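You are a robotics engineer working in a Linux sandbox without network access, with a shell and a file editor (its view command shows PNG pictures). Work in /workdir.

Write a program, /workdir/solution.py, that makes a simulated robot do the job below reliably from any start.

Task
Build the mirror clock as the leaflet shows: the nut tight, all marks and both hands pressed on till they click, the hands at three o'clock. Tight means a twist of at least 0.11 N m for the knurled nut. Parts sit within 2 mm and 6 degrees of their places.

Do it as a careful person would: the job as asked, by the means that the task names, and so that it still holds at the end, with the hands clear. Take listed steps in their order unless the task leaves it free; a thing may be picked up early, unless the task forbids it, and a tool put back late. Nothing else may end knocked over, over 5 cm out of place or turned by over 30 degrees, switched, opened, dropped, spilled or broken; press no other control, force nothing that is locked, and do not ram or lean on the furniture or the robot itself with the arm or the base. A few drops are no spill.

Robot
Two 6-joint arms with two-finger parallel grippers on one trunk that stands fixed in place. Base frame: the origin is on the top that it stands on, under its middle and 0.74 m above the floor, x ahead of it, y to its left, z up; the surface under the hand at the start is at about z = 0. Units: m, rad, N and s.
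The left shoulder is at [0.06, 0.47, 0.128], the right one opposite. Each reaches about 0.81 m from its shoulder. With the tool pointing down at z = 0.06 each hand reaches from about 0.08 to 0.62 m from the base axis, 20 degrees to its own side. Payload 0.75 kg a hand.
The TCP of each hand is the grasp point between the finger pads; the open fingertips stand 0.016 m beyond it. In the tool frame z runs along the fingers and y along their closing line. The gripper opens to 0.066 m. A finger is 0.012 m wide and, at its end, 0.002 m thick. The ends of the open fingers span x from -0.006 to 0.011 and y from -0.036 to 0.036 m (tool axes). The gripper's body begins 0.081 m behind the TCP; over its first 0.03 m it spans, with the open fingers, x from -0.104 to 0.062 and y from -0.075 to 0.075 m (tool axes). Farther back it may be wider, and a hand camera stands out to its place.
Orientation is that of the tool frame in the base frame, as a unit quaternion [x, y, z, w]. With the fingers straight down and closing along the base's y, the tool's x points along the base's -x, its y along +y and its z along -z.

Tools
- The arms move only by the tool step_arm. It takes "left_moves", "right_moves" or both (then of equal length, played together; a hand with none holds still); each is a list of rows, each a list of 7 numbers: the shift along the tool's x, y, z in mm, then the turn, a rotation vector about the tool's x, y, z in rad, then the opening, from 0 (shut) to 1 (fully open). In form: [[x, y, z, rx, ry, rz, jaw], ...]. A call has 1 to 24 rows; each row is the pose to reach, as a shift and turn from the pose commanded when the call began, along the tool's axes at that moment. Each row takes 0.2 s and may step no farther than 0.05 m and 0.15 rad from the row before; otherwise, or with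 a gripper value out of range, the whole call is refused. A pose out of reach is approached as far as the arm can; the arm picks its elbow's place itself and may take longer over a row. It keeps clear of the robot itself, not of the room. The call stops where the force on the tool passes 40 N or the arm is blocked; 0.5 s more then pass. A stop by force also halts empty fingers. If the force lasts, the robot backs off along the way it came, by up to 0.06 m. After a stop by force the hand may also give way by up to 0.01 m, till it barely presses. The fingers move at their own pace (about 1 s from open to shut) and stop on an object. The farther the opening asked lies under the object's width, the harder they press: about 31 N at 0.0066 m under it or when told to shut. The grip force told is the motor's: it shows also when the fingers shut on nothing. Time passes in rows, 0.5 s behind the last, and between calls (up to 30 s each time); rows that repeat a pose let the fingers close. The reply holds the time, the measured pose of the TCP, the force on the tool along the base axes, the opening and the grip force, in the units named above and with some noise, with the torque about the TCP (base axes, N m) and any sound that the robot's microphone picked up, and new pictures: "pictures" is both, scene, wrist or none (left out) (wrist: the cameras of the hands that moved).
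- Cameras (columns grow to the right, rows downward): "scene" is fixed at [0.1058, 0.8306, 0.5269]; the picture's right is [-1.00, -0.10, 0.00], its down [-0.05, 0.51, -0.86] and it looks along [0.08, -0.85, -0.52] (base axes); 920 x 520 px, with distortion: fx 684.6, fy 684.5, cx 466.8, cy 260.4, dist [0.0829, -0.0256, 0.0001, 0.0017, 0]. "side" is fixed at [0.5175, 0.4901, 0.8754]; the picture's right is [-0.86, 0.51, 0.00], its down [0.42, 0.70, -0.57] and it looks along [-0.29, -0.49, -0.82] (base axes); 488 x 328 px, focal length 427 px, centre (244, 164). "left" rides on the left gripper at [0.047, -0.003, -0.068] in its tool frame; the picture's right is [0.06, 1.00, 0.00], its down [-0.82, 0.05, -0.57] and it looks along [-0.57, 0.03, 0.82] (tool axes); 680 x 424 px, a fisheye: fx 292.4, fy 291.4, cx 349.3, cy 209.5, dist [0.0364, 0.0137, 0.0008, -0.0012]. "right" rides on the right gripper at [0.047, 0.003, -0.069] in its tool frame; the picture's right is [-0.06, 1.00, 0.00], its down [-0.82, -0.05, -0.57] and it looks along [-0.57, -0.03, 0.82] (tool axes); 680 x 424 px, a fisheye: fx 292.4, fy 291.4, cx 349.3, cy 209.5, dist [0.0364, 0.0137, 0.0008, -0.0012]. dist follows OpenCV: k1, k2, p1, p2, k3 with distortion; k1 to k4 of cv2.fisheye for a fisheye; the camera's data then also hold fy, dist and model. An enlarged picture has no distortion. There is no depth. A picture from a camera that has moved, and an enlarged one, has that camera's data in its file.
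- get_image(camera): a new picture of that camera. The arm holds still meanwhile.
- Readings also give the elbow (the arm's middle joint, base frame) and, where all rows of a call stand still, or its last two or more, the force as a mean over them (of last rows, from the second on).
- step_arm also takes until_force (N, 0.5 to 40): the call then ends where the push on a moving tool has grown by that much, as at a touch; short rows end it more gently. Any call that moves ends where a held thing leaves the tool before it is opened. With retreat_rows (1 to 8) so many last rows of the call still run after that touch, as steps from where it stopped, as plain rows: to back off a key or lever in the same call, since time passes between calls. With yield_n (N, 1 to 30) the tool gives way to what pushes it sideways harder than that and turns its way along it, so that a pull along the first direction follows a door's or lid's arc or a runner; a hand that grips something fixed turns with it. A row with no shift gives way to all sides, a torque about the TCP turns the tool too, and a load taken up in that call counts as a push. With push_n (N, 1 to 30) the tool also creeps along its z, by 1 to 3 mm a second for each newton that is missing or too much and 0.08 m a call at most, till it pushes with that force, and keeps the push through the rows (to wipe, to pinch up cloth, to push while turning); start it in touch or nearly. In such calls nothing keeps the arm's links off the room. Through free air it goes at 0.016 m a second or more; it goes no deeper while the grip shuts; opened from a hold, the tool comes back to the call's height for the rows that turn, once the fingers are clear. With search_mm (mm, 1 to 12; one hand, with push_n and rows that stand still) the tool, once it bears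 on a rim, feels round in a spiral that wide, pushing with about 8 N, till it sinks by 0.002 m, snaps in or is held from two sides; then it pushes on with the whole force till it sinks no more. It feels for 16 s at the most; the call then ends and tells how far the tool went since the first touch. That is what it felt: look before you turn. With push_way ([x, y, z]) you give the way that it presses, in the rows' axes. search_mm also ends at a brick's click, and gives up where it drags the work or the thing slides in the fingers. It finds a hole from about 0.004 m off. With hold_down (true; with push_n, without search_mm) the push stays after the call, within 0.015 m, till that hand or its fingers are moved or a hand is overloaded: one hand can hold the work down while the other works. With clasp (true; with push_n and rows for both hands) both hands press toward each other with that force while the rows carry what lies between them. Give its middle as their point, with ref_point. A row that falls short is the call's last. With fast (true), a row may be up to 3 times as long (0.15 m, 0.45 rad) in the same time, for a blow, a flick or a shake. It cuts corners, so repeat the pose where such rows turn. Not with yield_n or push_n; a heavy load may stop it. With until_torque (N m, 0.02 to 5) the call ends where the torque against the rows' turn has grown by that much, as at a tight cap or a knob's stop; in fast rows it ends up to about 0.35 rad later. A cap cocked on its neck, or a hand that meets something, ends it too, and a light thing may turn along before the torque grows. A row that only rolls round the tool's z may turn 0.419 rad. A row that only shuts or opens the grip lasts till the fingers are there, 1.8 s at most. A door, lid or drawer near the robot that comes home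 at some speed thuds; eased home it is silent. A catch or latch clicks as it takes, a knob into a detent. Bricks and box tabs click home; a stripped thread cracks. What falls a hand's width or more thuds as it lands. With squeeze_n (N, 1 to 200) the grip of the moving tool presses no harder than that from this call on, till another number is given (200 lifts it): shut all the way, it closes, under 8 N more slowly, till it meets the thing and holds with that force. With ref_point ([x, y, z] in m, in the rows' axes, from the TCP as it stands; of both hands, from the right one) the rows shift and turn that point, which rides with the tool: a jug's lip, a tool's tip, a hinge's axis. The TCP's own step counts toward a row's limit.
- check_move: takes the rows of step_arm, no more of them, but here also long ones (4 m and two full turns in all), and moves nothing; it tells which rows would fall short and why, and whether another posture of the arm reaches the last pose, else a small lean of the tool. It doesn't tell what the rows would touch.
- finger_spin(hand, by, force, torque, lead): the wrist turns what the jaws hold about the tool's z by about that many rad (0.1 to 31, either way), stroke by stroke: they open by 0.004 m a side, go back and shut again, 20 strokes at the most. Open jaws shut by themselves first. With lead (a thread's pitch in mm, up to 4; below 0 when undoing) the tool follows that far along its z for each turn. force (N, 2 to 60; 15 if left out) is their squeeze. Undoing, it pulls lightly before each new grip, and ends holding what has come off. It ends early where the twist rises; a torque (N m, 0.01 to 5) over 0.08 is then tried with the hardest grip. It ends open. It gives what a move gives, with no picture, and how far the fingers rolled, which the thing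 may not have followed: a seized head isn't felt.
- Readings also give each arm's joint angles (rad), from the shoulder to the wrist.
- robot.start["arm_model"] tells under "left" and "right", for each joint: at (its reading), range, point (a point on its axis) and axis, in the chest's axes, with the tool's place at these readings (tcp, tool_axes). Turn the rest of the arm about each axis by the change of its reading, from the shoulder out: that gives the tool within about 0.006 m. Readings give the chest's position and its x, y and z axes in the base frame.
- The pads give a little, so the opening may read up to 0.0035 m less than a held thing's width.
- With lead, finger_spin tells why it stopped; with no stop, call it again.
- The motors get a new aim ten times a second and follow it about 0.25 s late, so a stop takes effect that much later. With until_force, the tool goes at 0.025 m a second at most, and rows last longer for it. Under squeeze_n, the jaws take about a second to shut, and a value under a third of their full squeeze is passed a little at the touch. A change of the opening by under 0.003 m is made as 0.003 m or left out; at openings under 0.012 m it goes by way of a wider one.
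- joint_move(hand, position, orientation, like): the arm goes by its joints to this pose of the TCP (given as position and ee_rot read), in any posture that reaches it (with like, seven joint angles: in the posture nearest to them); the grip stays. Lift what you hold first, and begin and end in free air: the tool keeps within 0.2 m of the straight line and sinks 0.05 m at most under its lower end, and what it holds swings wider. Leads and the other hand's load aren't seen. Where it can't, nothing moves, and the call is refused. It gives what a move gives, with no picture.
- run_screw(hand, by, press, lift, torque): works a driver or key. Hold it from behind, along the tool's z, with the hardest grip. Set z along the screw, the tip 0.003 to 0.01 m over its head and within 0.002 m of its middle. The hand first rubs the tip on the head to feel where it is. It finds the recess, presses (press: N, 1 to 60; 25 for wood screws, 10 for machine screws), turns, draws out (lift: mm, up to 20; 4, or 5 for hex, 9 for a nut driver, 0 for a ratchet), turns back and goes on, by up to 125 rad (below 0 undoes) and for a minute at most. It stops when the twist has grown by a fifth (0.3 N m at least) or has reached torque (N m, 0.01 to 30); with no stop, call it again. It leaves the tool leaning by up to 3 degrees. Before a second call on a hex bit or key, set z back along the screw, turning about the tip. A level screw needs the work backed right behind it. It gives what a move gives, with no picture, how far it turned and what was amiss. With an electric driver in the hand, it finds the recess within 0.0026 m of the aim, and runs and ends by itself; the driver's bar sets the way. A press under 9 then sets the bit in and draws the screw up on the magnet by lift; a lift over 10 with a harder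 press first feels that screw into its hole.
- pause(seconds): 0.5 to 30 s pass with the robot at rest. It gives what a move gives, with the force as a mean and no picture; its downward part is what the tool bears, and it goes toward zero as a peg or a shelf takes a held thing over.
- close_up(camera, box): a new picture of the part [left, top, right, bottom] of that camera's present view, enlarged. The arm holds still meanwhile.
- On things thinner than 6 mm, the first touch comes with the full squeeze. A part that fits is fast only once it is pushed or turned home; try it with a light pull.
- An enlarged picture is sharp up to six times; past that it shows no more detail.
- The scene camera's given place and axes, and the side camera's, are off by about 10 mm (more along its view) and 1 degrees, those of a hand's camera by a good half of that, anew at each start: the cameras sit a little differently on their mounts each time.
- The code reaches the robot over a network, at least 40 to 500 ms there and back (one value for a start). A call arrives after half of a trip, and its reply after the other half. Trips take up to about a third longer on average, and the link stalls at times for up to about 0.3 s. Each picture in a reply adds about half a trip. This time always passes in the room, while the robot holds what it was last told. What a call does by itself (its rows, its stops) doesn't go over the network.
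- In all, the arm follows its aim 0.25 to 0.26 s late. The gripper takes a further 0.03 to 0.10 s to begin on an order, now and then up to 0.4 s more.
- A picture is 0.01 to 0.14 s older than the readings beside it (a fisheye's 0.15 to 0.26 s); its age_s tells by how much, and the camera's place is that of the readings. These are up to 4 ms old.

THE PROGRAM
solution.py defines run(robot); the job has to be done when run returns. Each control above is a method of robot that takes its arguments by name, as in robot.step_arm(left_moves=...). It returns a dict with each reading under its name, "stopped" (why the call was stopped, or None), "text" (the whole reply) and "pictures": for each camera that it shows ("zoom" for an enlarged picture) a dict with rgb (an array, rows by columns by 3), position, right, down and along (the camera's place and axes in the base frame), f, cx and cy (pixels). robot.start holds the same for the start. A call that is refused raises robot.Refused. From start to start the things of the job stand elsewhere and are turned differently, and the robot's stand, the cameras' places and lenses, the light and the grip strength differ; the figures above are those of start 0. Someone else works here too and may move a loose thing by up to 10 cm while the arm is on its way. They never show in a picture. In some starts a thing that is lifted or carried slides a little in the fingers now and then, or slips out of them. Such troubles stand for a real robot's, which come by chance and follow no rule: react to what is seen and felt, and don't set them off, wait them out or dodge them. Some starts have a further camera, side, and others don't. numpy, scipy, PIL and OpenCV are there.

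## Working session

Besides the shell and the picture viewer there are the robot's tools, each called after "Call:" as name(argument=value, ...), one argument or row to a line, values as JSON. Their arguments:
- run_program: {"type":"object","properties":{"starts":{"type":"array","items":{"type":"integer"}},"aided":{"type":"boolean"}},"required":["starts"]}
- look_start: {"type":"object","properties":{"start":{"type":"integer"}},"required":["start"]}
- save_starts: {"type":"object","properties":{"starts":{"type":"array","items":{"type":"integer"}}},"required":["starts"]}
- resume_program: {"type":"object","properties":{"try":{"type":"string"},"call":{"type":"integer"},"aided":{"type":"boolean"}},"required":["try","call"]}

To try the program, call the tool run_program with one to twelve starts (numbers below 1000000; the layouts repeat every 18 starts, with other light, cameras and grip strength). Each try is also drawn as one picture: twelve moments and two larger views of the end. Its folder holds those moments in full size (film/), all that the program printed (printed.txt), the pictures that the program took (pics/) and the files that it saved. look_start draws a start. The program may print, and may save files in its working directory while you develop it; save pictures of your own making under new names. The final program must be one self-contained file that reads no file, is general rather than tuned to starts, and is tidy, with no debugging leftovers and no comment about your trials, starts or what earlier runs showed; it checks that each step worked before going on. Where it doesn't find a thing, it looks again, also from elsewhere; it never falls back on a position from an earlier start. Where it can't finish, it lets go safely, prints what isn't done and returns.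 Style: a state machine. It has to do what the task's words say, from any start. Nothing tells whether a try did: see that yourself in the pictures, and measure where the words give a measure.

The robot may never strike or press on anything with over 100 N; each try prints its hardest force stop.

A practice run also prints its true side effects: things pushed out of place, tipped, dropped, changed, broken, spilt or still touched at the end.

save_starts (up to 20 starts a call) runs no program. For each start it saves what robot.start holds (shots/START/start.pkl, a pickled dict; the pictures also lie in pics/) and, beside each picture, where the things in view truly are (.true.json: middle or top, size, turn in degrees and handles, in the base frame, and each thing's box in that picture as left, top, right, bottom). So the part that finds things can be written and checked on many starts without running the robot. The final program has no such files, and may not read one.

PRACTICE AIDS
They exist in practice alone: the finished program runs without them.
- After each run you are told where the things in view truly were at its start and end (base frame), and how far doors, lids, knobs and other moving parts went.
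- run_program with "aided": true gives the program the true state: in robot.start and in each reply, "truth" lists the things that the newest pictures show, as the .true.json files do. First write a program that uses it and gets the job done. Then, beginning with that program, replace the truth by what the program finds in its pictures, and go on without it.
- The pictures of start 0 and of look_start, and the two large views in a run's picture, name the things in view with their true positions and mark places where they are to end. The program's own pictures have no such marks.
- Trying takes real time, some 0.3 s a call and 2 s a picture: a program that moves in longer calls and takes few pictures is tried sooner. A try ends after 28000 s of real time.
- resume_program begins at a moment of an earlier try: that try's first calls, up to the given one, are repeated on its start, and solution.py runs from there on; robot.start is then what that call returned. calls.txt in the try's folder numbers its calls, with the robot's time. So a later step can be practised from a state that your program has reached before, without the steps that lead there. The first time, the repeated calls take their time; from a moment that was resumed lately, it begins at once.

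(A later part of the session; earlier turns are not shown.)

```bash
cd /workdir && wc -l src/*.py && cat bx.sh && cat o_centre.py o_all.py && cat devjob.py
```

```text
   202 src/a_geometry.py
   182 src/b_dial.py
    91 src/c_chain.py
   101 src/d_calibration.py
   237 src/e_arm.py
   344 src/f_parts.py
   208 src/g_plan.py
   689 src/h_job.py
  2054 total
#!/bin/bash
# experiment build: library + dev wrapper + given files
cd /workdir; cat src/[a-y]_*.py devrobot.py "$@" > solution.py; python3 -m py_compile solution.py
ONLY=lambda s: not s.kind.is_mark
ONLY=None

# ---- tracing (not part of the final program)
import functools as _ft, os as _os
_T0=_tm.time()
def _P(T):
    if T is None: return None
    return f"{mm(T[:3,3]).tolist()} t{np.degrees(tilt_of(T)):.1f} y{np.degrees(yaw_of(T)):.1f}"
def _wrap(owner,name,after=None,before=None):
    f=getattr(owner,name) if owner else globals()[name]
    @_ft.wraps(f)
    def g(*a,**k):
        if before: say(before(*a,**k))
        try: r=f(*a,**k)
        except Exception as e:
            if before and name in _STATES: say('!!',name,repr(e)[:200])
            if name in _STATES and not isinstance(e,Trouble): say(_tb.format_exc())
            raise
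        if after: say(after(r,*a,**k))
        return r
    if owner: setattr(owner,name,g)
    else: globals()[name]=g
_STATES='calibrate survey choose look pick carry set_down insert press screw straighten check recover find_dial give_up finish'.split()
for _n in _STATES: _wrap(Job,_n,before=(lambda n:lambda s:f"== {n} {s.arm.side[0]} {s.seat.name if s.seat else ''} t{s.robot.t:.0f} call{s.robot.n} w{_tm.time()-_T0:.0f}"+(f" at {mm(s.thing.place).tolist()}" if n=='look' else ''))(_n))
_wrap(Job,'glance',after=lambda r,s:'glance '+' '.join(f"{b.colour[0]}{len(b.kinds)}{np.round(b.place[:2]*1000).astype(int).tolist()}" for b in r).replace(', ',',')+f' things {len(s.things)}')
_wrap(Job,'see_dial',after=lambda r,s:f'dial {_P(s.dial)}')
_wrap(Job,'measure',after=lambda r,s,kind,g,l:f'measure {kind.name} s{r[1]:.2f} {_P(r[0])} guess-off {mm(untwist(inv(g[0])@r[0])).tolist()}')
_wrap(Job,'inspect',after=lambda r,s:f'held {_P(s.held)}')
_wrap(Job,'measure_seated',after=lambda r,s,*h:f'seated {_P(r)}')
_wrap(Calibration,'agrees',after=lambda r,s:f'cal max {np.abs(s.misses(s.x)).max():.1f} views {[len(v) for v in s.views.values()]} dial {_P(s.dial)} '+' '.join(str(mm(a.errors).tolist()) for a in s.arms))
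_wrap(None,'recognise',after=lambda r,*a:f'recognise {r[0].name if r[0] else None} s{r[2]:.2f} {_P(r[1])}')
_wrap(None,'plan_grasp',after=lambda r,arm,rel,kind,part,*a:'  no grasp' if r[0] is None else f'  grasp {arm.side[0]} c{r[2]:.1f} {_P(r[0])} head{arm.chain.heading(r[0]):.2f} w{r[1]} held {_P(inv(r[0])@part)}')
_wrap(None,'plan_seating',after=lambda r,*a:f'seating {_P(r)}')
_wrap(None,'plan_spot',after=lambda r,arm,rel,kind,held,*a:f'spot {_P(r)} part {_P(r@held)}')
_wrap(Arm,'bear',after=lambda r,s,g,f,**k:f'   bear {f} off {mm(-s.miss(g)).tolist()}')
_wrap(Arm,'settle',after=lambda r,s,g,*a:f'   settled off {mm(-s.miss(g)).tolist()}')
_wrap(Arm,'roll',after=lambda r,s,*a,**k:f"   roll q5 {s.q[5]} torque {s.robot.last[s.side+'_torque']}")
_run0=run
_print=print
def print(*a,file=None,**k):
    if file is None and str(a[0]).startswith(('Not done','The clock','t','Traceback')) or file is None and 'Error' in str(a[0]): _print(*[str(x)[:600] for x in a])
    _print(*a,file=_LOG)
def _main(robot):
    job=Job(robot)
    if ONLY: job.todo=[s for s in job.todo if ONLY(s)]
    job.run(); print(f't{robot.t:.0f} calls {robot.n} pics {robot.npic}')
run=guarded(_main)
```

```bash
cd /workdir && sed -n 1,420p src/h_job.py
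```

```text
# ---------------------------------------------------------------- the job

SPINDLE_TOP = 0.038
FORCES = (4, 9, 14, 18, 22, 25, 28)  # N, the steps in which a part is pressed home
TIGHT = 0.15  # N m, with a margin over the 0.11 asked
WOUND_BACK = 2.6  # rad, the hand's heading where a stroke on the nut begins
ASKEW, ALLOWED = np.radians([2.5, 6])  # how far off a part may point before it is pressed home, and after
SURVEYS = (((-1.3, 0.38, -0.5), (-1.0, 0.3, 0), (-0.75, 0.22, 0.5), (-0.5, 0.22, -0.5)),  # bearing, span, heading of the left hand
           ((-1.0, 0.3, -0.5), (-1.0, 0.22, -0.5), (-1.0, 0.22, 0.5), (-0.75, 0.3, 0)),
           ((-1.3, 0.22, -0.5), (-1.0, 0.22, 0), (-0.75, 0.3, 0.5), (-0.75, 0.3, -0.5)))
PATIENCE = {'choose': 60, 'look': 40, 'survey': 5, 'screw': 5}  # tries of a state for one part; 12 for the others


class Seat:
    """Where a part belongs, in the dial frame. It comes free `entry` above that, and is let go within `engaged` of it."""

    def __init__(self, kind, place, entry, engaged, hour=None):
        self.kind, self.place, self.entry, self.engaged = kind, place, entry, engaged
        self.name = kind.name + (f' at {hour}' if hour else '')
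        self.clicks = kind.is_mark or kind.is_hand

    def skew(self, part):
        """By how much a part, with this pose relative to the seat, points the wrong way."""
        return min(abs(wrap(yaw_of(part @ turn))) for turn in self.kind.turns)


def leaflet():
    """The seats in the leaflet's order."""
    seats = [Seat(kind, socket_pose(hour) @ pose(rot_z(np.pi / 4), -0.005 * UP), 0.005, 0.0025, hour)
             for kind, hours in ((RED, (12, 3, 6, 9)), (YELLOW, (1, 5, 7, 11)), (GREEN, (2, 4, 8, 10))) for hour in hours]
    return seats + [Seat(kind, pose(rot_z(yaw), z * UP), SPINDLE_TOP - z, engaged) for kind, yaw, z, engaged in (
        (ROSETTE, 0, 0, 0.002), (NUT, 0, 0.010, 0.006), (HOUR_HAND, -np.pi / 2, 0.021, 0.003), (MINUTE_HAND, 0, 0.0315, 0.003))]


def solids(kind, T):
    return [(points, points[:, 2].max()) for points in (apply(T, solid) for solid in kind.solids)]


class Thing:
    """A loose part: at first only a blob that may be of several kinds, and with a pose once it is recognised."""

    def __init__(self, blob):
        self.colour, self.shunned, self.doubts, self.sightings = blob.colour, [], 0, 1
        self.glimpse(blob)

    def glimpse(self, blob):
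        self.kinds, self.place, self.outline, self.distance = blob.kinds, blob.place, blob.outline, blob.distance
        self.pose = None

    def know(self, kind, T):
        self.kinds, self.place, self.outline, self.pose = [kind], apply(T, kind.centre), apply(T, kind.corners), T

    def shapes(self):
        return [(self.outline, self.place[2] + 0.01)] if self.pose is None else solids(self.kinds[0], self.pose)


class Job:
    """The state machine. Each state is a method that does one step and returns the next state."""

    def __init__(self, robot):
        self.robot = robot
        self.arms = [Arm(robot, side) for side in ('left', 'right')]
        self.todo, self.done, self.things, self.faults = leaflet(), [], [], []
        self.dial = self.leaflet_at = None
        self.seat = self.thing = self.held = self.grip_width = self.goal = None
        self.calibrated = self.dial_seen = self.delivered = self.tightened = False
        self.tries = Counter()  # of each state, since the last part was seated

    def run(self):
        state = self.calibrate
        while state:
            self.tries[state.__name__] += 1
            try:
                state = state()
            except Exception as trouble:
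                print(f'{self.seat.name if self.seat else "start"}, {state.__name__}: {trouble}')
                state = None if state == self.give_up else self.recover
            if state not in (None, self.give_up) and self.tries[state.__name__] >= PATIENCE.get(state.__name__, 12):
                state = self.give_up
        left = [seat.name for seat in self.todo] + self.faults
        print('Not done: ' + ', '.join(left) if left else 'The clock is built.')

    # ------------------------------------------------------------ getting about

    def relief(self, without=None):
        shapes = [(ring(0.055, 0, 16), 0.09), (np.r_[ring(0.025, 0, 12), ring(0.025, 0, 12) - [0.1, 0, 0]], TALL)]
        for arm in self.arms:
            shapes += [(ring(radius, 0, 24) + arm.chain.shoulder, top) for radius, top in ((0.1, 0.01), (0.072, 0.07), (0.055, TALL))]
        if self.dial is not None:
            shapes += [(lattice([0.2 + 0.44 * z, 0.5], [-0.23, 0.23], [0]) + self.leaflet_at, z + 0.04) for z in np.arange(0, 0.3, 0.04)]
            shapes += [(ring(radius, 0, 48) + self.dial[:3, 3], self.dial[2, 3] + top)
                       for radius, top in ((DIAL_RADIUS, 0), (0.004, SPINDLE_TOP))]
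        for seat in self.done:
            shapes += solids(seat.kind, self.dial @ seat.place)
        for thing in self.things:
            shapes += thing.shapes() if thing is not without else []
        return Relief(shapes)

    def points(self, opening):
        """Points on the gripper and on what it holds, in the hand frame."""
        if self.held is None:
            return hand_points(max(opening, self.arm.width))
        return np.r_[hand_points(self.arm.width), apply(self.held, self.seat.kind.cloud)]

    def travel(self, goal, opening=None):
        arm = self.arm
        arm.sync()
        arm.go(goal, opening, via=plan_path(arm, self.relief(), goal, self.points(opening or 0)))
        if not near(arm.hand, goal, 0.015, 0.12):
            arm.command, arm.synced = arm.read, False
            raise Trouble(f'the {arm.side} arm did not get there')

    def post(self, bearing, span, z, heading=0.0, lean=0.0):
        """A hand pose given from the working arm's shoulder."""
        turn = pose(rot_z(bearing), self.arm.chain.shoulder * [1, 1, 0])
        return turn @ pose(rot_z(heading) @ rot_y(lean), [span, 0, z])

    def over_dial(self, back, aside, z, heading=0.0, lean=0.0):
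        """A hand pose given from the dial's middle, as seen from the working arm's shoulder."""
        chain, middle = self.arm.chain, self.dial[:3, 3]
        span = min(chain.span(middle) - back, 0.51)
        return self.post(chain.bearing(middle) + aside / span, span, z, heading, lean)

    def on_dial(self, place):
        return norm((place - self.dial[:3, 3])[:2]) < DIAL_RADIUS and place[2] > 0.025

    def park(self):
        place = self.post(0.0, 0.25, 0.17)
        if not near(self.arm.hand, place, 0.03, 0.3):
            self.travel(place)

    def use(self, arm):
        if arm is not self.arm:
            self.park()
            self.arm = arm

    def nearest_arm(self, point):
        return min(self.arms, key=lambda arm: arm.chain.span(point))

    def lift_clear(self):
        """Lifts the hand straight up till it, and what it holds, is clear of all below."""
        arm = self.arm
        rise = self.relief().rise(apply(arm.hand, self.points(0)), Relief.TIGHT)[0]
        arm.rise(float(np.clip(rise + 0.012, 0.02, 0.07)), 0.012)

    def holding(self):
        return self.held is not None and abs(self.arm.width - self.grip_width + 0.0012) < 0.003

    def let_go(self):
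        arm = self.arm
        if arm.synced or self.holding():
            arm.bear(arm.hand, 0)
        self.held = None
        arm.grip(arm.width + SPARE)

    # ------------------------------------------------------------ seeing

    def dial_in(self, picture):
        """The dial's pose in the camera's frame and its covariance, or None."""
        to_camera = inv(self.arm.camera(picture))
        seen = None if self.dial is None else fit_dial(picture, to_camera @ self.dial)
        if seen is None:
            rough = spot_dial(picture, inv(to_camera))
            seen = None if rough is None else fit_dial(picture, to_camera @ rough)
        return seen

    def see_dial(self):
        picture = self.arm.photo()
        seen = self.dial_in(picture)
        self.dial_seen = seen is not None
        if not self.dial_seen:
            raise Trouble('the dial is not in sight')
        self.dial = self.arm.camera(picture) @ seen[0]

    def blobs(self, picture):
        """The blobs in a picture that may be loose parts."""
        camera = self.arm.camera(picture)
        taken = [(seat.kind.colour, apply(self.dial @ seat.place, seat.kind.centre)) for seat in self.done]
        taken += [('yellow', apply(self.dial, z * UP)) for z in (0.01, 0.025)]

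        def loose(blob):
            ray = unit(blob.place - camera[:3, 3])
            off_trunk = norm(blob.place[:2]) > (0.12 if blob.colour == 'white' else 0.055)
            ahead, aside, _ = blob.place - self.leaflet_at
            off_leaflet = ahead < (0.205 if abs(aside) < 0.23 else 0.25)
            return (blob.uncut and blob.distance < 0.48 and off_trunk and off_leaflet and blob.place[0] > -0.1
                    and all(colour != blob.colour or norm(np.cross(point - blob.place, ray)) > 0.014 for colour, point in taken))
        return [blob for blob in find_blobs(picture, camera, self.dial) if loose(blob)]

    def glance(self):
        """Takes a picture and notes the parts in it."""
        blobs = self.blobs(self.arm.photo())
        for blob in blobs:
            known = [thing for thing in self.things if thing.colour == blob.colour and norm(thing.place - blob.place) < 0.022]
            if not known:
                self.things.append(Thing(blob))
                continue
            thing = min(known, key=lambda thing: norm(thing.place - blob.place))
            thing.sightings += 1
            if thing.pose is None and thing.kinds and blob.distance < thing.distance:
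                thing.glimpse(blob)
        return blobs

    def measure(self, kind, guesses, leash):
        """The part's pose near one of the guesses, from an enlarged picture, and how well the picture bears it out."""
        arm = self.arm
        middle, half = (kind.middle + [0.012, 0, 0], 0.032) if kind.is_hand else (kind.middle, kind.radius + 0.011)
        picture = arm.zoom(apply(guesses[0], middle), half)
        camera, fitter = arm.camera(picture), Fitter(picture, arm.mount, arm.width)
        best = guesses[0], 0.0
        for guess in guesses:
            def held_by(T):
                T = camera @ T
                return leash(apply(T, kind.middle) - apply(guess, kind.middle), rotvec(T[:3, :3] @ guess[:3, :3].T))
            T, score = fitter.refine(kind, inv(camera) @ guess, held_by, (0.004, 0.002, 0.0012, 0.0007, 0.0004))
            if score > best[1]:
                best = camera @ T, score
            if score > 0.75:
                break
        return best

    def inspect(self):
        """Measures where the dial is and how the part sits in the fingers."""
        arm, kind = self.arm, self.seat.kind
        if not self.holding():
            raise Trouble('the part is no longer in the hand')
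        self.see_dial()
        hand = arm.camera(arm.picture) @ inv(arm.mount)
        give = np.array([0.01, 0.0005, 0.003, 0.02, 0.05, 0.3 if kind.is_hand else 0.05])
        slips = [pose(rot_y(turn), [aside, 0, -drop]) for aside, drop, turn in (
            (0, 0, 0), (0, 0.004, 0), (0, 0, 0.3), (0, 0, -0.3), (0.004, 0, 0), (-0.004, 0, 0))]
        guesses = [hand @ slip @ self.held @ turn for turn in kind.skews for slip in slips]
        part, score = self.measure(kind, guesses, lambda shift, turn: np.r_[shift @ hand[:3, :3], turn @ hand[:3, :3]] / give)
        if score < 0.45:
            raise Trouble('the part is not seen well in the hand')
        self.held = inv(hand) @ part

    def measure_seated(self, seat, heights):
        """A part's pose relative to its seat, where it sits about one of these heights above that; or None."""
        self.see_dial()
        place = self.dial @ seat.place
        give = np.array([0.0001, 0.0001, 0.01, 0.01, 0.01, 1])
        guesses = [lifted(place, height) @ turn for turn in seat.kind.skews for height in heights]
        part, score = self.measure(seat.kind, guesses, lambda shift, turn: np.r_[shift, turn] / give)
        return inv(place) @ part if score > 0.5 else None

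    def look_at_seat(self, seat, heights):
        """The same, from as many sides as it takes."""
        seen = (self.measure_seated(seat, heights) for _ in self.views(apply(self.dial @ seat.place, 0.008 * UP)))
        return next((part for part in seen if part is not None), None)

    def views(self, point, wish=lambda rays: 0):
        """Takes the hand to one view of the point after another, and yields the direction toward the camera in each."""
        arm, used = self.arm, []
        for _ in range(4):
            self.travel(plan_view(arm, self.relief(), point,
                                  lambda rays: wish(rays) + sum(12 * np.exp((rays @ ray - 1) / 0.08) for ray in used)), FULL_OPENING)
            used.append(unit((arm.hand @ arm.mount)[:3, 3] - point))
            yield used[-1]

    # ------------------------------------------------------------ states: finding things

    def calibrate(self):
        """Finds the dial, and from several views of it the true shape of each arm."""
        calibration = Calibration(self.arms)

        def take_in(picture):
            seen = self.dial_in(picture)
            if seen is not None:
                if calibration.dial is None:
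                    rough = self.arm.camera(picture) @ seen[0]
                    calibration.begin(pose(rot_z(yaw_of(rough)), [*rough[:2, 3], DIAL_Z]))
                calibration.add(self.arm, picture, *seen)
                self.dial = calibration.dial
                self.leaflet_at = self.dial[:3, 3] * [1, 1, 0]
        for self.arm in self.arms:
            self.arm.find_mount()
            take_in(self.arm.picture)
        for arm in self.arms[::-1]:
            self.use(arm)
            for bearing in (-1.1, -0.8, -1.4):
                if self.dial is None:
                    self.travel(self.post(bearing * arm.sign, 0.42, 0.22, lean=0.2))
                    take_in(arm.photo())
            if self.dial is None:
                continue
            for view in ((0.06, 0, 0.14), (0.05, 0.04, 0.12, -1.1), (0.14, 0, 0.12, 0, -0.35), (0.05, -0.04, 0.12, 1.1)):
                self.travel(self.over_dial(*view))
                take_in(arm.photo())
        if min(len(views) for views in calibration.views.values()) < 3 or not calibration.agrees():
            raise Trouble('the views of the dial are too few or do not agree')
        self.calibrated = self.dial_seen = True
        return self.survey

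    def survey(self):
        """Both arms look over their sides of the table, each time from other places."""
        self.things = []
        for arm in sorted(self.arms, key=lambda arm: arm is not self.arm):
            self.use(arm)
            for bearing, span, heading in SURVEYS[(self.tries['survey'] - 1) % len(SURVEYS)]:
                self.travel(self.post(bearing * arm.sign, span, 0.2, heading * arm.sign, 0.4), FULL_OPENING)
                self.glance()
        return self.choose

    def choose(self):
        """Takes up the leaflet's next step: a part for it, a seat and an arm."""
        if not self.todo:
            return self.finish
        kind = self.todo[0].kind
        things = ([thing for thing in self.things if kind in thing.kinds]
                  or [thing for thing in self.things if thing.colour == kind.colour and thing.pose is None and not thing.doubts])
        if not things:
            return self.survey
        self.thing = thing = min(things, key=lambda thing: thing.doubts + 2 * (thing.sightings < 2) - self.on_dial(thing.place)
                                 + self.arm.chain.span(thing.place))
        owner = self.nearest_arm(thing.place)
        self.seat = min((seat for seat in self.todo if seat.kind is kind), key=lambda seat: sum(
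            arm.chain.span((self.dial @ seat.place)[:3, 3]) ** 8 * (1 if arm is owner else -1) for arm in self.arms))
        part, relief = pose(p=thing.place - kind.centre) if thing.pose is None else thing.pose, self.relief(thing)
        costs = {arm: plan_grasp(arm, relief, kind, part, self.dial @ self.seat.place, thing.shunned)[2] for arm in self.arms}
        self.use(min(self.arms, key=lambda arm: min(costs[arm], 500) + (arm is not owner) * (3 if thing.pose is None else 0.5)))
        return self.look

    def look(self):
        """Looks closely at the chosen thing, from further sides while it is unclear what it is or which end is up."""
        arm, thing = self.arm, self.thing
        thing.doubts += 1
        best, missed, sighted = (None, None, 0.0), 0, False

        def end_on(rays):
            return 30 * (np.abs(rays @ best[1][:3, 2]) < 0.45) if best[2] > 0.6 and best[0].is_mark else 0

        def at_thing(blobs):
            return sorted((blob for blob in blobs if blob.colour == thing.colour and norm(blob.place - thing.place) < 0.03),
                          key=lambda blob: norm(blob.place - thing.place))
        for ray in self.views(thing.place, end_on):
            blobs = at_thing(self.glance())
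            size = max([0.02, *(blob.length for blob in blobs), *(2 * kind.radius for kind in thing.kinds)])
            picture = arm.zoom(thing.place, size / 2 + 0.012 + 0.015 * missed)
            fitter, blobs = Fitter(picture, arm.mount, arm.width), at_thing(self.blobs(picture))[:1] + blobs[:1]
            sighted |= bool(blobs)
            for blob in blobs + [thing] * (thing.pose is not None):
                levels = self.dial[2, 3] - np.array([0, 0.005]) if self.on_dial(blob.place) else np.array([MAT_Z, 0])
                kind, part, score = recognise(fitter, arm.camera(picture), blob, levels)
                if kind and kind.is_mark and abs(ray @ part[:3, 2]) < 0.3:
                    score = min(score, 0.61)
                if score > best[2]:
                    best = kind, part, score
                if score > 0.6:
                    break
            missed += best[2] < 0.45
            if best[2] > 0.75 or missed >= min(thing.sightings, 2):
                break
        if best[2] > 0.6:
            thing.know(*best[:2])
            return self.pick if best[0] is self.seat.kind else self.choose
        if not sighted:
            self.things.remove(thing)
            if thing.sightings > 1:
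                self.look_round(thing.place)
        elif thing.doubts >= 2:
            thing.kinds, thing.pose = [], None
        return self.choose

    def look_round(self, point):
        """Looks for parts near a point from above, from two sides."""
        for side in (1, -1):
            wish = unit(rot_z(self.arm.chain.bearing(point)) @ [-0.3, 0.3 * side, 1])
            with suppress(Trouble):
                self.travel(plan_view(self.arm, self.relief(), point + 0.06 * UP, lambda rays: 40 * (1 - rays @ wish)), FULL_OPENING)
                self.glance()

    # ------------------------------------------------------------ states: moving a part

    def take(self):
        """Closes the fingers on the chosen thing. Tells whether that still lay where it was seen."""
        arm, thing, kind = self.arm, self.thing, self.seat.kind
        for again in (True, False):
            grasp, self.grip_width, _ = plan_grasp(arm, self.relief(thing), kind, thing.pose, self.dial @ self.seat.place,
                                                   thing.shunned)
            if grasp is None:
                raise Trouble('the part is out of reach')
            if not again or near(arm.hand, grasp @ VIEW, 0.02, 0.35):
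                break
            self.travel(grasp @ VIEW, FULL_OPENING)
            part, score = self.measure(kind, [thing.pose], lambda shift, turn: np.r_[shift / 0.003, turn / [0.01, 0.01, 0.05]])
            if score < 0.5:
                return False
            thing.know(kind, part)
        thing.shunned.append(grasp)
        held = inv(grasp) @ thing.pose
        above = grasp @ pose(p=[0, 0, 0.016])
        arm.go(above, self.grip_width + SPARE, via=[grasp @ pose(p=[0, 0, 0.035])], shift=0.015)
        arm.settle(grasp @ pose(p=[0, 0, 0.011]), 0.0015, 0.002)
        arm.correct(arm.miss(grasp), True)
        if arm.miss(grasp)[2] < -0.0055:
            raise Trouble('the fingers do not get down round the part')
        arm.settle(grasp, 0.002, 0.0012, 2)
        if arm.miss(grasp)[2] < -0.002:
            arm.bear(arm.hand, 0)
        arm.grip(0)
        held[[0, 2], 3] += (apply(inv(arm.hand), apply(thing.pose, kind.middle)) - apply(held, kind.middle))[[0, 2]]
        self.held = held
        if not self.holding():
            raise Trouble('the fingers did not close on the part')
        return True

    def pick(self):
        if not self.take():
            return self.look
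        self.things = [other for other in self.things if norm(other.place - self.thing.place) > 0.012]
        self.lift_clear()
        return self.carry

    def carry(self):
        """Brings the part over its seat and measures both there, till the plan no longer changes."""
```

```bash
cd /workdir && sed -n 420,700p src/h_job.py
```

```text
        """Brings the part over its seat and measures both there, till the plan no longer changes."""
        arm = self.arm
        for rounds in range(4):
            self.goal = plan_seating(arm, self.relief(), self.seat.kind, self.dial @ self.seat.place, self.held, 6 if rounds else 0.1)
            if self.goal is None or self.held[2, 2] < 0.9:
                return self.set_down
            hover = lifted(self.goal, self.seat.entry + 0.011 * (1 + self.tries['find_dial'] % 3))
            if rounds and near(arm.hand, hover, 0.007, 0.1):
                return self.insert
            self.travel(hover)
            self.inspect()
        raise Trouble('the part does not come to rest over its seat')

    def set_down(self):
        """Sets the part on the dial's face, to take it anew in a better way or with the other arm."""
        arm, kind = self.arm, self.seat.kind
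        next_arm = self.nearest_arm((self.dial @ self.seat.place)[:3, 3])
        for rounds in range(2):
            spot = plan_spot(arm, self.relief(), kind, self.held, self.dial, next_arm)
            if rounds == 0 or not near(arm.hand, lifted(spot, 0.012), 0.007, 0.1):
                self.travel(lifted(spot, 0.012))
            if rounds == 0:
                with suppress(Trouble):
                    self.inspect()
            if not self.holding():
                raise Trouble('the part is no longer in the hand')
        arm.settle(lifted(spot, 0.004), 0.003, 0.0015, 2)
        for _ in range(5):
            height = arm.hand[2, 3]
            arm.bear(spot, 2.5)
            if arm.hand[2, 3] > height - 0.0005 and arm.miss(spot)[2] > -0.002:
                break
        self.thing.know(kind, arm.hand @ self.held)
        self.thing.shunned, self.thing.doubts = [], -1
        self.let_go()
        arm.go(arm.hand @ pose(p=[0, 0, 0.03]), shift=0.012)
        self.things.append(self.thing)
        return self.choose

    def height(self):
        return self.arm.hand[2, 3] - self.goal[2, 3]

    def work_down(self):
        """Lowers the held part to where it is engaged, and wiggles it where it catches. Tells whether it got there."""
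        arm, catches, caught = self.arm, 0, False
        while self.height() > self.seat.engaged and not arm.clicked:
            before = self.height()
            if caught or before < self.seat.engaged + 0.005 or before > self.seat.entry - 0.001:
                arm.bear(self.goal, 3)
            else:
                arm.correct(arm.miss(lifted(self.goal, before - 0.005)), True)
            caught = self.height() > max(before - 0.0008, self.seat.engaged) and not arm.clicked
            if caught:
                catches += 1
                if catches > 5:
                    return False
                arm.bear(self.goal, 1)
                if not arm.clicked:
                    arm.wiggle(0.0009 * catches ** 0.75)
        return True

    def push(self, forces):
        """Bears down harder and harder till it clicks."""
        for force in forces:
            if not self.arm.clicked:
                self.arm.bear(self.goal, force)

    def true_up(self):
        """Tells whether the held part is seen to be on the spindle; if so, turns it to the way that it should point."""
        self.inspect()
        place = self.dial @ self.seat.place
        self.goal, off = place @ inv(self.held), apply(inv(place) @ self.arm.hand, self.held[:3, 3])
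        if off[2] + 2 * norm(off[:2]) > self.seat.entry:
            return False
        self.arm.bear(self.goal, 2, rows=5)
        return True

    def leave(self):
        """Leaves the held part on its seat."""
        self.let_go()
        self.delivered = True
        self.arm.go(lifted(self.goal, self.height() + self.seat.kind.height + 0.002), shift=0.008)

    def insert(self):
        """Puts the held part into its socket or onto the spindle, and pushes it home as far as the grip allows."""
        arm, seat = self.arm, self.seat
        arm.clicked = False
        arm.settle(lifted(self.goal, seat.entry + 0.004), 0.001, 0.0015)
        arm.correct(arm.miss(lifted(self.goal, seat.entry - 0.001)), False)
        engaged = self.work_down()
        if seat.kind.is_hand and not arm.clicked:
            with suppress(Trouble):
                engaged = self.true_up()
        if not engaged and (seat.kind.is_hand or self.tries['insert'] % 3):  # other parts may yet drop in when let go
            raise Trouble('the part does not go in')
        self.push((6, 9, 12) if seat.clicks else (3,))
        if not self.holding():
            raise Trouble('the part is no longer in the hand')
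        self.leave()
        return self.screw if seat.kind is NUT else self.press if seat.kind.is_mark and not arm.clicked else self.check

    def press(self):
        """Presses on the part's top with the fingertips."""
        arm, kind = self.arm, self.seat.kind
        turn = self.goal[:3, :3]
        corner = turn @ [-0.005 * np.clip(turn[2, 0] / 0.05, -1, 1), 0, 0]
        top = apply(self.dial @ self.seat.place, kind.height * UP)
        self.goal = pose(turn, top - corner)
        self.travel(lifted(self.goal, 0.012))
        arm.grip(0.011 if kind.is_mark else 0.008 if kind is HOUR_HAND else 0.001)
        arm.settle(lifted(self.goal, 0.006), 0.0012, 0.002)
        arm.correct(arm.miss(lifted(self.goal, 0.001)), False)
        self.push(FORCES)
        arm.bear(self.goal, 0)
        arm.go(lifted(self.goal, 0.012), shift=0.008)
        return self.check

    def nut_grasp(self, offset):
        """The hand pose at which a stroke begins, with the nut that far from the fingers' middle toward the wrist's axis."""
        place = apply(self.dial @ self.seat.place, (NUT.tips + 0.0005) * UP)
        return pose(rot_z(self.arm.chain.bearing(place) + WOUND_BACK), place) @ pose(p=[-offset, 0, 0])

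    def wind_back(self, height):
        """Takes the hand over the nut, which is about that high above its seat. Gives the height as seen, or None."""
        arm, hover = self.arm, lifted(self.nut_grasp(0.002), height + 0.013)
        if norm(arm.miss(hover)[:3]) < 0.015:
            arm.roll(WOUND_BACK - arm.chain.heading(arm.hand), 0.4)
        self.travel(hover, NUT.width + SPARE)
        nut = self.measure_seated(self.seat, [height, 0.009, 0.001])
        return None if nut is None else nut[2, 3]

    def stroke(self, height, offset, angle, step, **options):
        """Takes the nut, turns it and lets it go. Tells whether it held out against the torque that ends the stroke."""
        arm, self.goal = self.arm, self.nut_grasp(offset)
        arm.settle(lifted(self.goal, height + 0.005), 0.0015, 0.002)
        arm.settle(lifted(self.goal, height), 0.0012, 0.001)
        arm.grip(0)
        self.held, self.grip_width = inv(self.goal) @ self.dial @ self.seat.place, NUT.width
        try:
            self.work_down()
            arm.bear(self.goal, 4)
            arm.roll(angle, step, **options)
            resisted = 'torque' in str(arm.stopped) and self.holding()
        finally:
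            self.let_go()
        arm.rise(0.012, 0.008)
        arm.sync()
        return resisted

    def screw(self):
        """Runs the nut down stroke by stroke, slowly near its seat, and tightens it with a last short one."""
        self.use(self.nearest_arm(self.dial[:3, 3]))
        height, snug = self.seat.engaged, False
        for _ in range(18):
            before, height = height, self.wind_back(height)
            if height is None:
                return self.check
            if height > 0.0012 or not (snug or before - height < 0.0001):
                snug = self.stroke(height, 0.002, -2 * WOUND_BACK, 0.22 if height > 0.0016 else 0.08, until_torque=0.07)
            elif self.stroke(height, 0.0005, -0.6, 0.04, until_torque=TIGHT):
                self.tightened = True
                return self.straighten
            else:
                snug, height = False, height + 0.001
        raise Trouble('the nut does not get tight')

    def straighten(self):
        """Makes sure that the rosette has not turned with the nut; else eases the nut and turns the rosette back."""
        nut, rosette = self.seat, self.done[-1]
        part = self.look_at_seat(rosette, [0])
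        if part is None or rosette.skew(part) < 0.7 * ALLOWED or self.tries['straighten'] > 3:
            self.note_skew(rosette, part)
            return self.tick_off
        self.tightened = False
        self.stroke(self.wind_back(0) or 0, 0.0005, 0.4, 0.04)
        self.thing.know(ROSETTE, self.dial @ rosette.place @ part)
        self.thing.shunned, self.seat = [], self.done.pop()
        try:
            if self.take():
                self.true_up()
        finally:
            self.done.append(rosette)
            self.seat = nut
            self.let_go()
        self.lift_clear()
        return self.screw

    def note_skew(self, seat, part):
        if part is not None and seat.skew(part) > ALLOWED:
            self.faults.append(f'the {seat.name} is fixed {np.degrees(seat.skew(part)):.0f} degrees off')

    def check(self):
        """Makes sure that the part is seated: by its click or its tightness, and by sight where that is not enough."""
        arm, seat, kind = self.arm, self.seat, self.seat.kind
        if kind.is_mark and arm.clicked:
            return self.tick_off
        if kind is NUT and self.tightened:
            return self.straighten
        part = self.look_at_seat(seat, np.linspace(0, seat.entry, 4))
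        if seat.clicks and arm.clicked:
            self.note_skew(seat, part)
            return self.tick_off
        if part is None:
            self.delivered = False
            raise Trouble('the part is not seen on its seat')
        if kind is NUT:
            return self.screw
        straight = kind.is_mark or seat.skew(part) < (ASKEW if kind.is_hand else 0.7 * ALLOWED)
        if straight and part[2, 3] < seat.engaged + 0.001:
            if not seat.clicks:
                return self.tick_off
            if self.tries['press'] < 2 * self.tries['insert']:
                return self.press
        self.thing.know(kind, self.dial @ seat.place @ part)
        self.thing.shunned = []
        self.things.append(self.thing)
        self.delivered = False
        return self.pick

    def tick_off(self):
        self.todo.remove(self.seat)
        self.done.append(self.seat)
        self.goal, self.delivered, self.arm.clicked = None, False, False
        self.tries.clear()
        return self.choose

    # ------------------------------------------------------------ states: trouble and the end

    def recover(self):
        """Gets the hand clear, and finds out how things stand."""
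        arm = self.arm
        if not self.holding():
            if self.held is not None and self.goal is not None and near(arm.hand, self.goal, 0.06, 0.3):
                self.delivered = True
            self.held = None
            arm.grip(arm.width + SPARE)
        place = arm.hand[:3, 3].copy()
        self.lift_clear()
        arm.sync()
        if not self.calibrated:
            return self.calibrate
        if not self.dial_seen:
            return self.find_dial
        if self.holding():
            return self.set_down if self.tries['carry'] % 3 == 0 else self.carry
        if self.delivered:
            return self.check
        place[2] = 0.014
        self.look_round(place)
        return self.choose

    def find_dial(self):
        """Looks for the dial from higher up, each time from another side."""
        back, aside = ((0.05, 0), (0.05, 0.09), (0.05, -0.09), (0.14, 0))[(self.tries['find_dial'] - 1) % 4]
        self.travel(self.over_dial(back, aside, 0.19))
        self.see_dial()
        return self.recover

    def give_up(self):
        if self.holding():
            self.set_down()
        self.lift_clear()
        self.finish()

    def finish(self):
        self.park()


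def run(robot):
    Job(robot).run()
```

```bash
cd /workdir && cat src/e_arm.py
```

```text
# ---------------------------------------------------------------- moving an arm

FULL_OPENING = 0.066
ROW_SHIFT, ROW_TURN = 0.045, 0.14
NEAR_FOOT, NEAR_TRUNK = 0.245, 0.15  # within these, the robot may hold the hand off the arm's foot or the trunk
STIFFNESS = np.array([100, 265, 227, 20, 37, 20])  # of the joints, N m per rad


class Trouble(Exception):
    """A step did not work."""


class Arm:
    """One arm. Poses are true poses of the hand frame, except `read` and `command`, which are in the robot's terms."""

    def __init__(self, robot, side):
        self.robot, self.side = robot, side
        self.sign = 1 if side == 'left' else -1
        self.chain = Chain(robot.start, side)
        self.errors = np.zeros(7)
        self.clicked = self.synced = False
        self.take(robot.start)
        self.command, self.opening = self.read, self.width
        self.mounts_read = []
        self.mount = self.seen_mount = self.nominal_mount = inv(self.read) @ Picture(robot.start['pictures'][side]).read
        self.mount_spread = np.diag(np.repeat([0.006, 0.007], 3) ** 2)
        self.learnt = np.zeros((3, 6))

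    def take(self, reply):
        def value(name):
            return np.array(reply[f'{self.side}_{name}'], float)
        self.read = pose(Rotation.from_quat(value('ee_rot')).as_matrix(), value('position')) @ HAND
        self.q = value('joint angles')[JOINTS]
        self.width, self.stopped = float(value('width')), reply.get('stopped')
        self.clicked |= 'snap' in str(reply.get('heard'))
        self.fell_short = 'out of reach' in reply.get('text', '')
        self.picture = None

    def find_mount(self):
        """Finds how the camera truly sits on the hand, where the open fingers show well enough."""
        self.sync()
        if self.width < FULL_OPENING - 0.002:
            self.grip(FULL_OPENING)
        picture = self.photo()
        found = fit_mount(picture, self.nominal_mount, self.width)
        if found is not None:
            self.seen_mount, self.mount_spread = found
            self.mount = self.seen_mount

    def joint_errors(self, q, errors):
        span = np.linalg.norm(self.chain.forward(q)[..., :2, 3] - self.chain.shoulder[:2], axis=-1)
        return errors[:6] + errors[6] * (span - 0.4)[..., None] * np.eye(6)[1]

    def correction(self, q, errors):
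        """The move that takes a pose as read, in posture q, to the true pose."""
        return self.chain.forward(q + self.joint_errors(q, errors)) @ np.linalg.inv(self.chain.forward(q))

    @property
    def hand(self):
        return self.correction(self.q, self.errors) @ self.read

    def camera(self, picture):
        """The true pose of the camera for a picture just taken."""
        return self.correction(self.q, self.errors) @ picture.read @ inv(self.nominal_mount) @ self.mount

    def posture(self, goal):
        """The joint readings at which the hand truly is at the goal, or None where it cannot be."""
        q = self.chain.solve(goal)
        if q is None:
            return None
        q = q - self.joint_errors(q, self.errors)
        return q if (q > self.chain.range[:, 0] + 0.05).all() and (q < self.chain.range[:, 1] - 0.05).all() else None

    def can_take(self, goals, opening):
        """Whether the hand can come down from above through these poses. Near its own body, the robot is asked."""
        postures = [self.posture(T) for T in (lifted(goals[0], 0.03), *goals)]
        if any(q is None for q in postures):
            return False
        if self.chain.span(goals[-1][:3, 3]) > NEAR_FOOT and norm(goals[-1][:2, 3]) > NEAR_TRUNK:
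            return True
        last = [self.chain.forward(q - self.lag(q, np.zeros(6))) for q in postures]
        first = [self.chain.between(self.command, lifted(last[0], 0.1), share) for share in np.linspace(0.2, 1, 5)]
        short = self.robot.check_move(**self.moves(first + last, opening)).get(f'{self.side} hand would fall short', '')
        return all(int(row) <= len(first) for row in re.findall(r'\d+', str(short).split('(')[0]))

    def moves(self, commands, opening):
        before = inv(self.command @ inv(HAND))
        return {self.side + '_moves': [[*map(float, untwist(before @ T @ inv(HAND)) * [1000, 1000, 1000, 1, 1, 1]),
                                        float(min(opening / FULL_OPENING, 1))] for T in commands]}

    def play(self, commands, opening=None, **options):
        """Sends poses, given in the robot's terms, as rows."""
        self.opening = self.opening if opening is None else opening
        for first in range(0, len(commands), 24):
            part = commands[first:first + 24]
            self.take(self.robot.step_arm(**self.moves(part, self.opening), **options))
            self.command = part[-1]
            self.synced &= not (self.stopped or self.fell_short)
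            if self.stopped or (self.fell_short and not near(self.read, self.command, 0.015, 0.06)):
                self.command = self.read
                if self.stopped and 'until_torque' in options:
                    return
                raise Trouble(f'the {self.side} arm was stopped ({self.stopped or "out of reach"})')

    def sync(self):
        """Makes the command known again, as it is not at the start or after a stop."""
        if not self.synced:
            command = self.chain.forward(self.q - self.lag(self.q, np.zeros(6)))
            tool = command @ inv(HAND)
            self.take(self.robot.joint_move(hand=self.side, position=tool[:3, 3].tolist(),
                                            orientation=Rotation.from_matrix(tool[:3, :3]).as_quat().tolist(),
                                            like=np.insert(self.q, 2, 0.0).tolist()))
            self.command, self.synced = command, True

    def grip(self, opening):
        self.play([self.command], opening)

    def photo(self):
        """A picture from the hand's camera. As that lags, the arm rests first. Its place is the hand's finest reading."""
        if self.picture is None:
            self.take(self.robot.pause(seconds=0.5))
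            self.picture = Picture(self.robot.get_image(camera=self.side)['pictures'][self.side])
            self.mounts_read.append(untwist(inv(self.read) @ self.picture.read))
            self.nominal_mount = twist(np.mean(self.mounts_read, 0))
            self.read = self.picture.read @ inv(self.nominal_mount)
        return self.picture

    def zoom(self, point, half):
        """An enlarged picture of what lies within `half` of the point."""
        whole = self.photo()
        point = apply(inv(self.camera(whole)), point)
        reach = min(half * whole.f[0] / norm(point), whole.height / 2 - 2)
        middle = np.clip(whole.project(point), reach + 1, [whole.width - 1 - reach, whole.height - 1 - reach])
        box = [int(x) for x in (*(middle - reach), *(middle + reach))]
        return Picture(self.robot.close_up(camera=self.side, box=box)['pictures']['zoom'], whole)

    def way(self, first, last, shift=ROW_SHIFT):
        """Poses one row apart that lead from one command to another."""
        count = 1
        while True:
            poses = [first] + [self.chain.between(first, last, (k + 1) / count) for k in range(count)]
            steps = np.array([untwist(HAND @ inv(a) @ b @ inv(HAND)) for a, b in zip(poses, poses[1:])])
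            need = max(np.linalg.norm(steps[:, :3], axis=1).max() / shift, np.linalg.norm(steps[:, 3:], axis=1).max() / ROW_TURN)
            if need <= 1:
                return poses[1:]
            count = max(count + 1, int(count * need))

    def lag(self, q, way):
        """How far the joints end from their command in posture q, after a slow move in the given directions."""
        span = self.chain.span(self.chain.forward(q)[:3, 3])
        sag = np.array([0, 0.040 * span, 0.008, 0, 0.001, 0])
        friction = np.array([0.0042, 0.025 * span, 0.008, 0.002, 0.003, 0.0055])
        learnt = np.where(way > 0, self.learnt[0], np.where(way < 0, self.learnt[1], self.learnt[:2].mean(0)))
        return sag - way * friction + learnt

    def go(self, goal, opening=None, via=(), shift=ROW_SHIFT, **options):
        """Moves by way of the given poses to the goal, to within a few millimetres."""
        commands, before = [self.command], self.q
        for T in [*via, goal]:
            q = self.posture(T)
            if q is None:
                raise Trouble('a pose is out of reach')
            way = np.clip((q - before) / 0.03, -1, 1)
            commands += self.way(commands[-1], self.chain.forward(q - self.lag(q, 0.7 * way)), shift)
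            before = q
        self.play(commands[1:], opening, **options)

    def rise(self, height, shift):
        poses = [self.chain.within_reach(lifted(self.hand, z)) for z in sorted({min(height, 0.03), height})]
        if any(self.posture(T) is None for T in poses):
            self.play(self.way(self.command, self.chain.within_reach(lifted(self.command, height)), shift))
        else:
            self.go(poses[-1], via=poses[:-1], shift=shift)

    def step_joints(self, change, rows=2, **options):
        """A small move of the joints, with their friction allowed for."""
        way = np.sign(change) * (np.abs(change) > 0.0004)
        before, now = self.q, self.chain.solve(self.command, self.q)
        expected = self.lag(before + change, way)
        aim = before + change - expected
        aim = np.where(way * (aim - now) < np.abs(change) * np.abs(way), now + change, aim)
        aim = np.where((way == 0) & (np.arange(6) > 2), now, aim)
        poses = list(self.chain.forward(np.linspace(now, aim, rows + 1)[1:]))
        self.play(poses, **options)
        moved = way * (self.q - before) > 0.002
        for k, direction in enumerate((1, -1)):
            self.learnt[k] += 0.4 * (moved & (way == direction)) * np.clip(self.q - aim - expected, -0.006, 0.006)

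    def miss(self, goal, hand=None):
        hand = self.hand if hand is None else hand
        return np.r_[goal[:3, 3] - hand[:3, 3], rotvec(goal[:3, :3] @ hand[:3, :3].T)]

    def correct(self, miss, coarse, **options):
        """One correction. Unless it is coarse, the shoulder and waist stand still and the wrist leans a little."""
        J = self.chain.jacobian(self.q)[1]
        change = np.zeros(6)
        if coarse:
            change = np.linalg.solve(J, miss)
        else:
            free = [2, 3, 4, 5] if abs(miss[2]) > 0.001 else [3, 4, 5]
            weights = np.array([1, 1, 1, 0.003, 0.003, 0.1])
            change[free] = np.linalg.lstsq(weights[:, None] * J[:, free], weights * miss, rcond=None)[0]
        self.step_joints(change, rows=max(2, int(norm(miss[:3]) / 0.008) + 1), **options)

    def settle(self, goal, across, up, attempts=5):
        """Corrects till the hand is that near to the goal, across and in height."""
        for _ in range(attempts):
            miss = self.miss(goal)
            if norm(miss[:2]) < across and abs(miss[2]) < up and norm(miss[3:]) < 0.03:
                return
            self.correct(miss, norm(miss[:2]) > 0.004 or norm(miss[3:5]) > 0.025)

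    def bear(self, goal, force, rows=3, **options):
        """Keeps the hand over the goal, at the height it has, and bears down with about that force."""
        q = self.posture(pose(goal[:3, :3], [*goal[:2, 3], self.hand[2, 3]]))
        if q is None:
            raise Trouble('a pose is out of reach')
        give = -force * self.chain.jacobian(q)[1][2] / STIFFNESS
        aim = q + give - self.lag(q, np.sign(give) * (np.abs(give) > 0.001))
        now = self.chain.solve(self.command, self.q)
        self.play(list(self.chain.forward(np.linspace(now, aim, rows + 1)[1:])), **options)

    def wiggle(self, radius):
        """Circles the fingertips and rocks them about their axis, by the wrist alone."""
        q = self.chain.solve(self.command, self.q)
        turns = 0.9 * np.arange(10)
        sizes = (radius / 0.2 + 0.003) * np.array([0.5, *[1] * 8, 0])
        changes = sizes[:, None] * np.c_[np.zeros((10, 3)), np.cos(turns), np.sin(turns), 3 * np.sin(1.7 * turns)]
        self.play(list(self.chain.forward(q + changes)))

    def roll(self, angle, step, **options):
        """Turns the hand about its axis by the last joint alone; counterclockwise is above 0."""
        q = self.chain.solve(self.command, self.q)
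        angles = np.linspace(0, angle, int(abs(angle) / step) + 2)[1:] * np.sign(self.chain.axes[5, 2])
        self.play(list(self.chain.forward(q + angles[:, None] * np.eye(6)[5])), **options)
```

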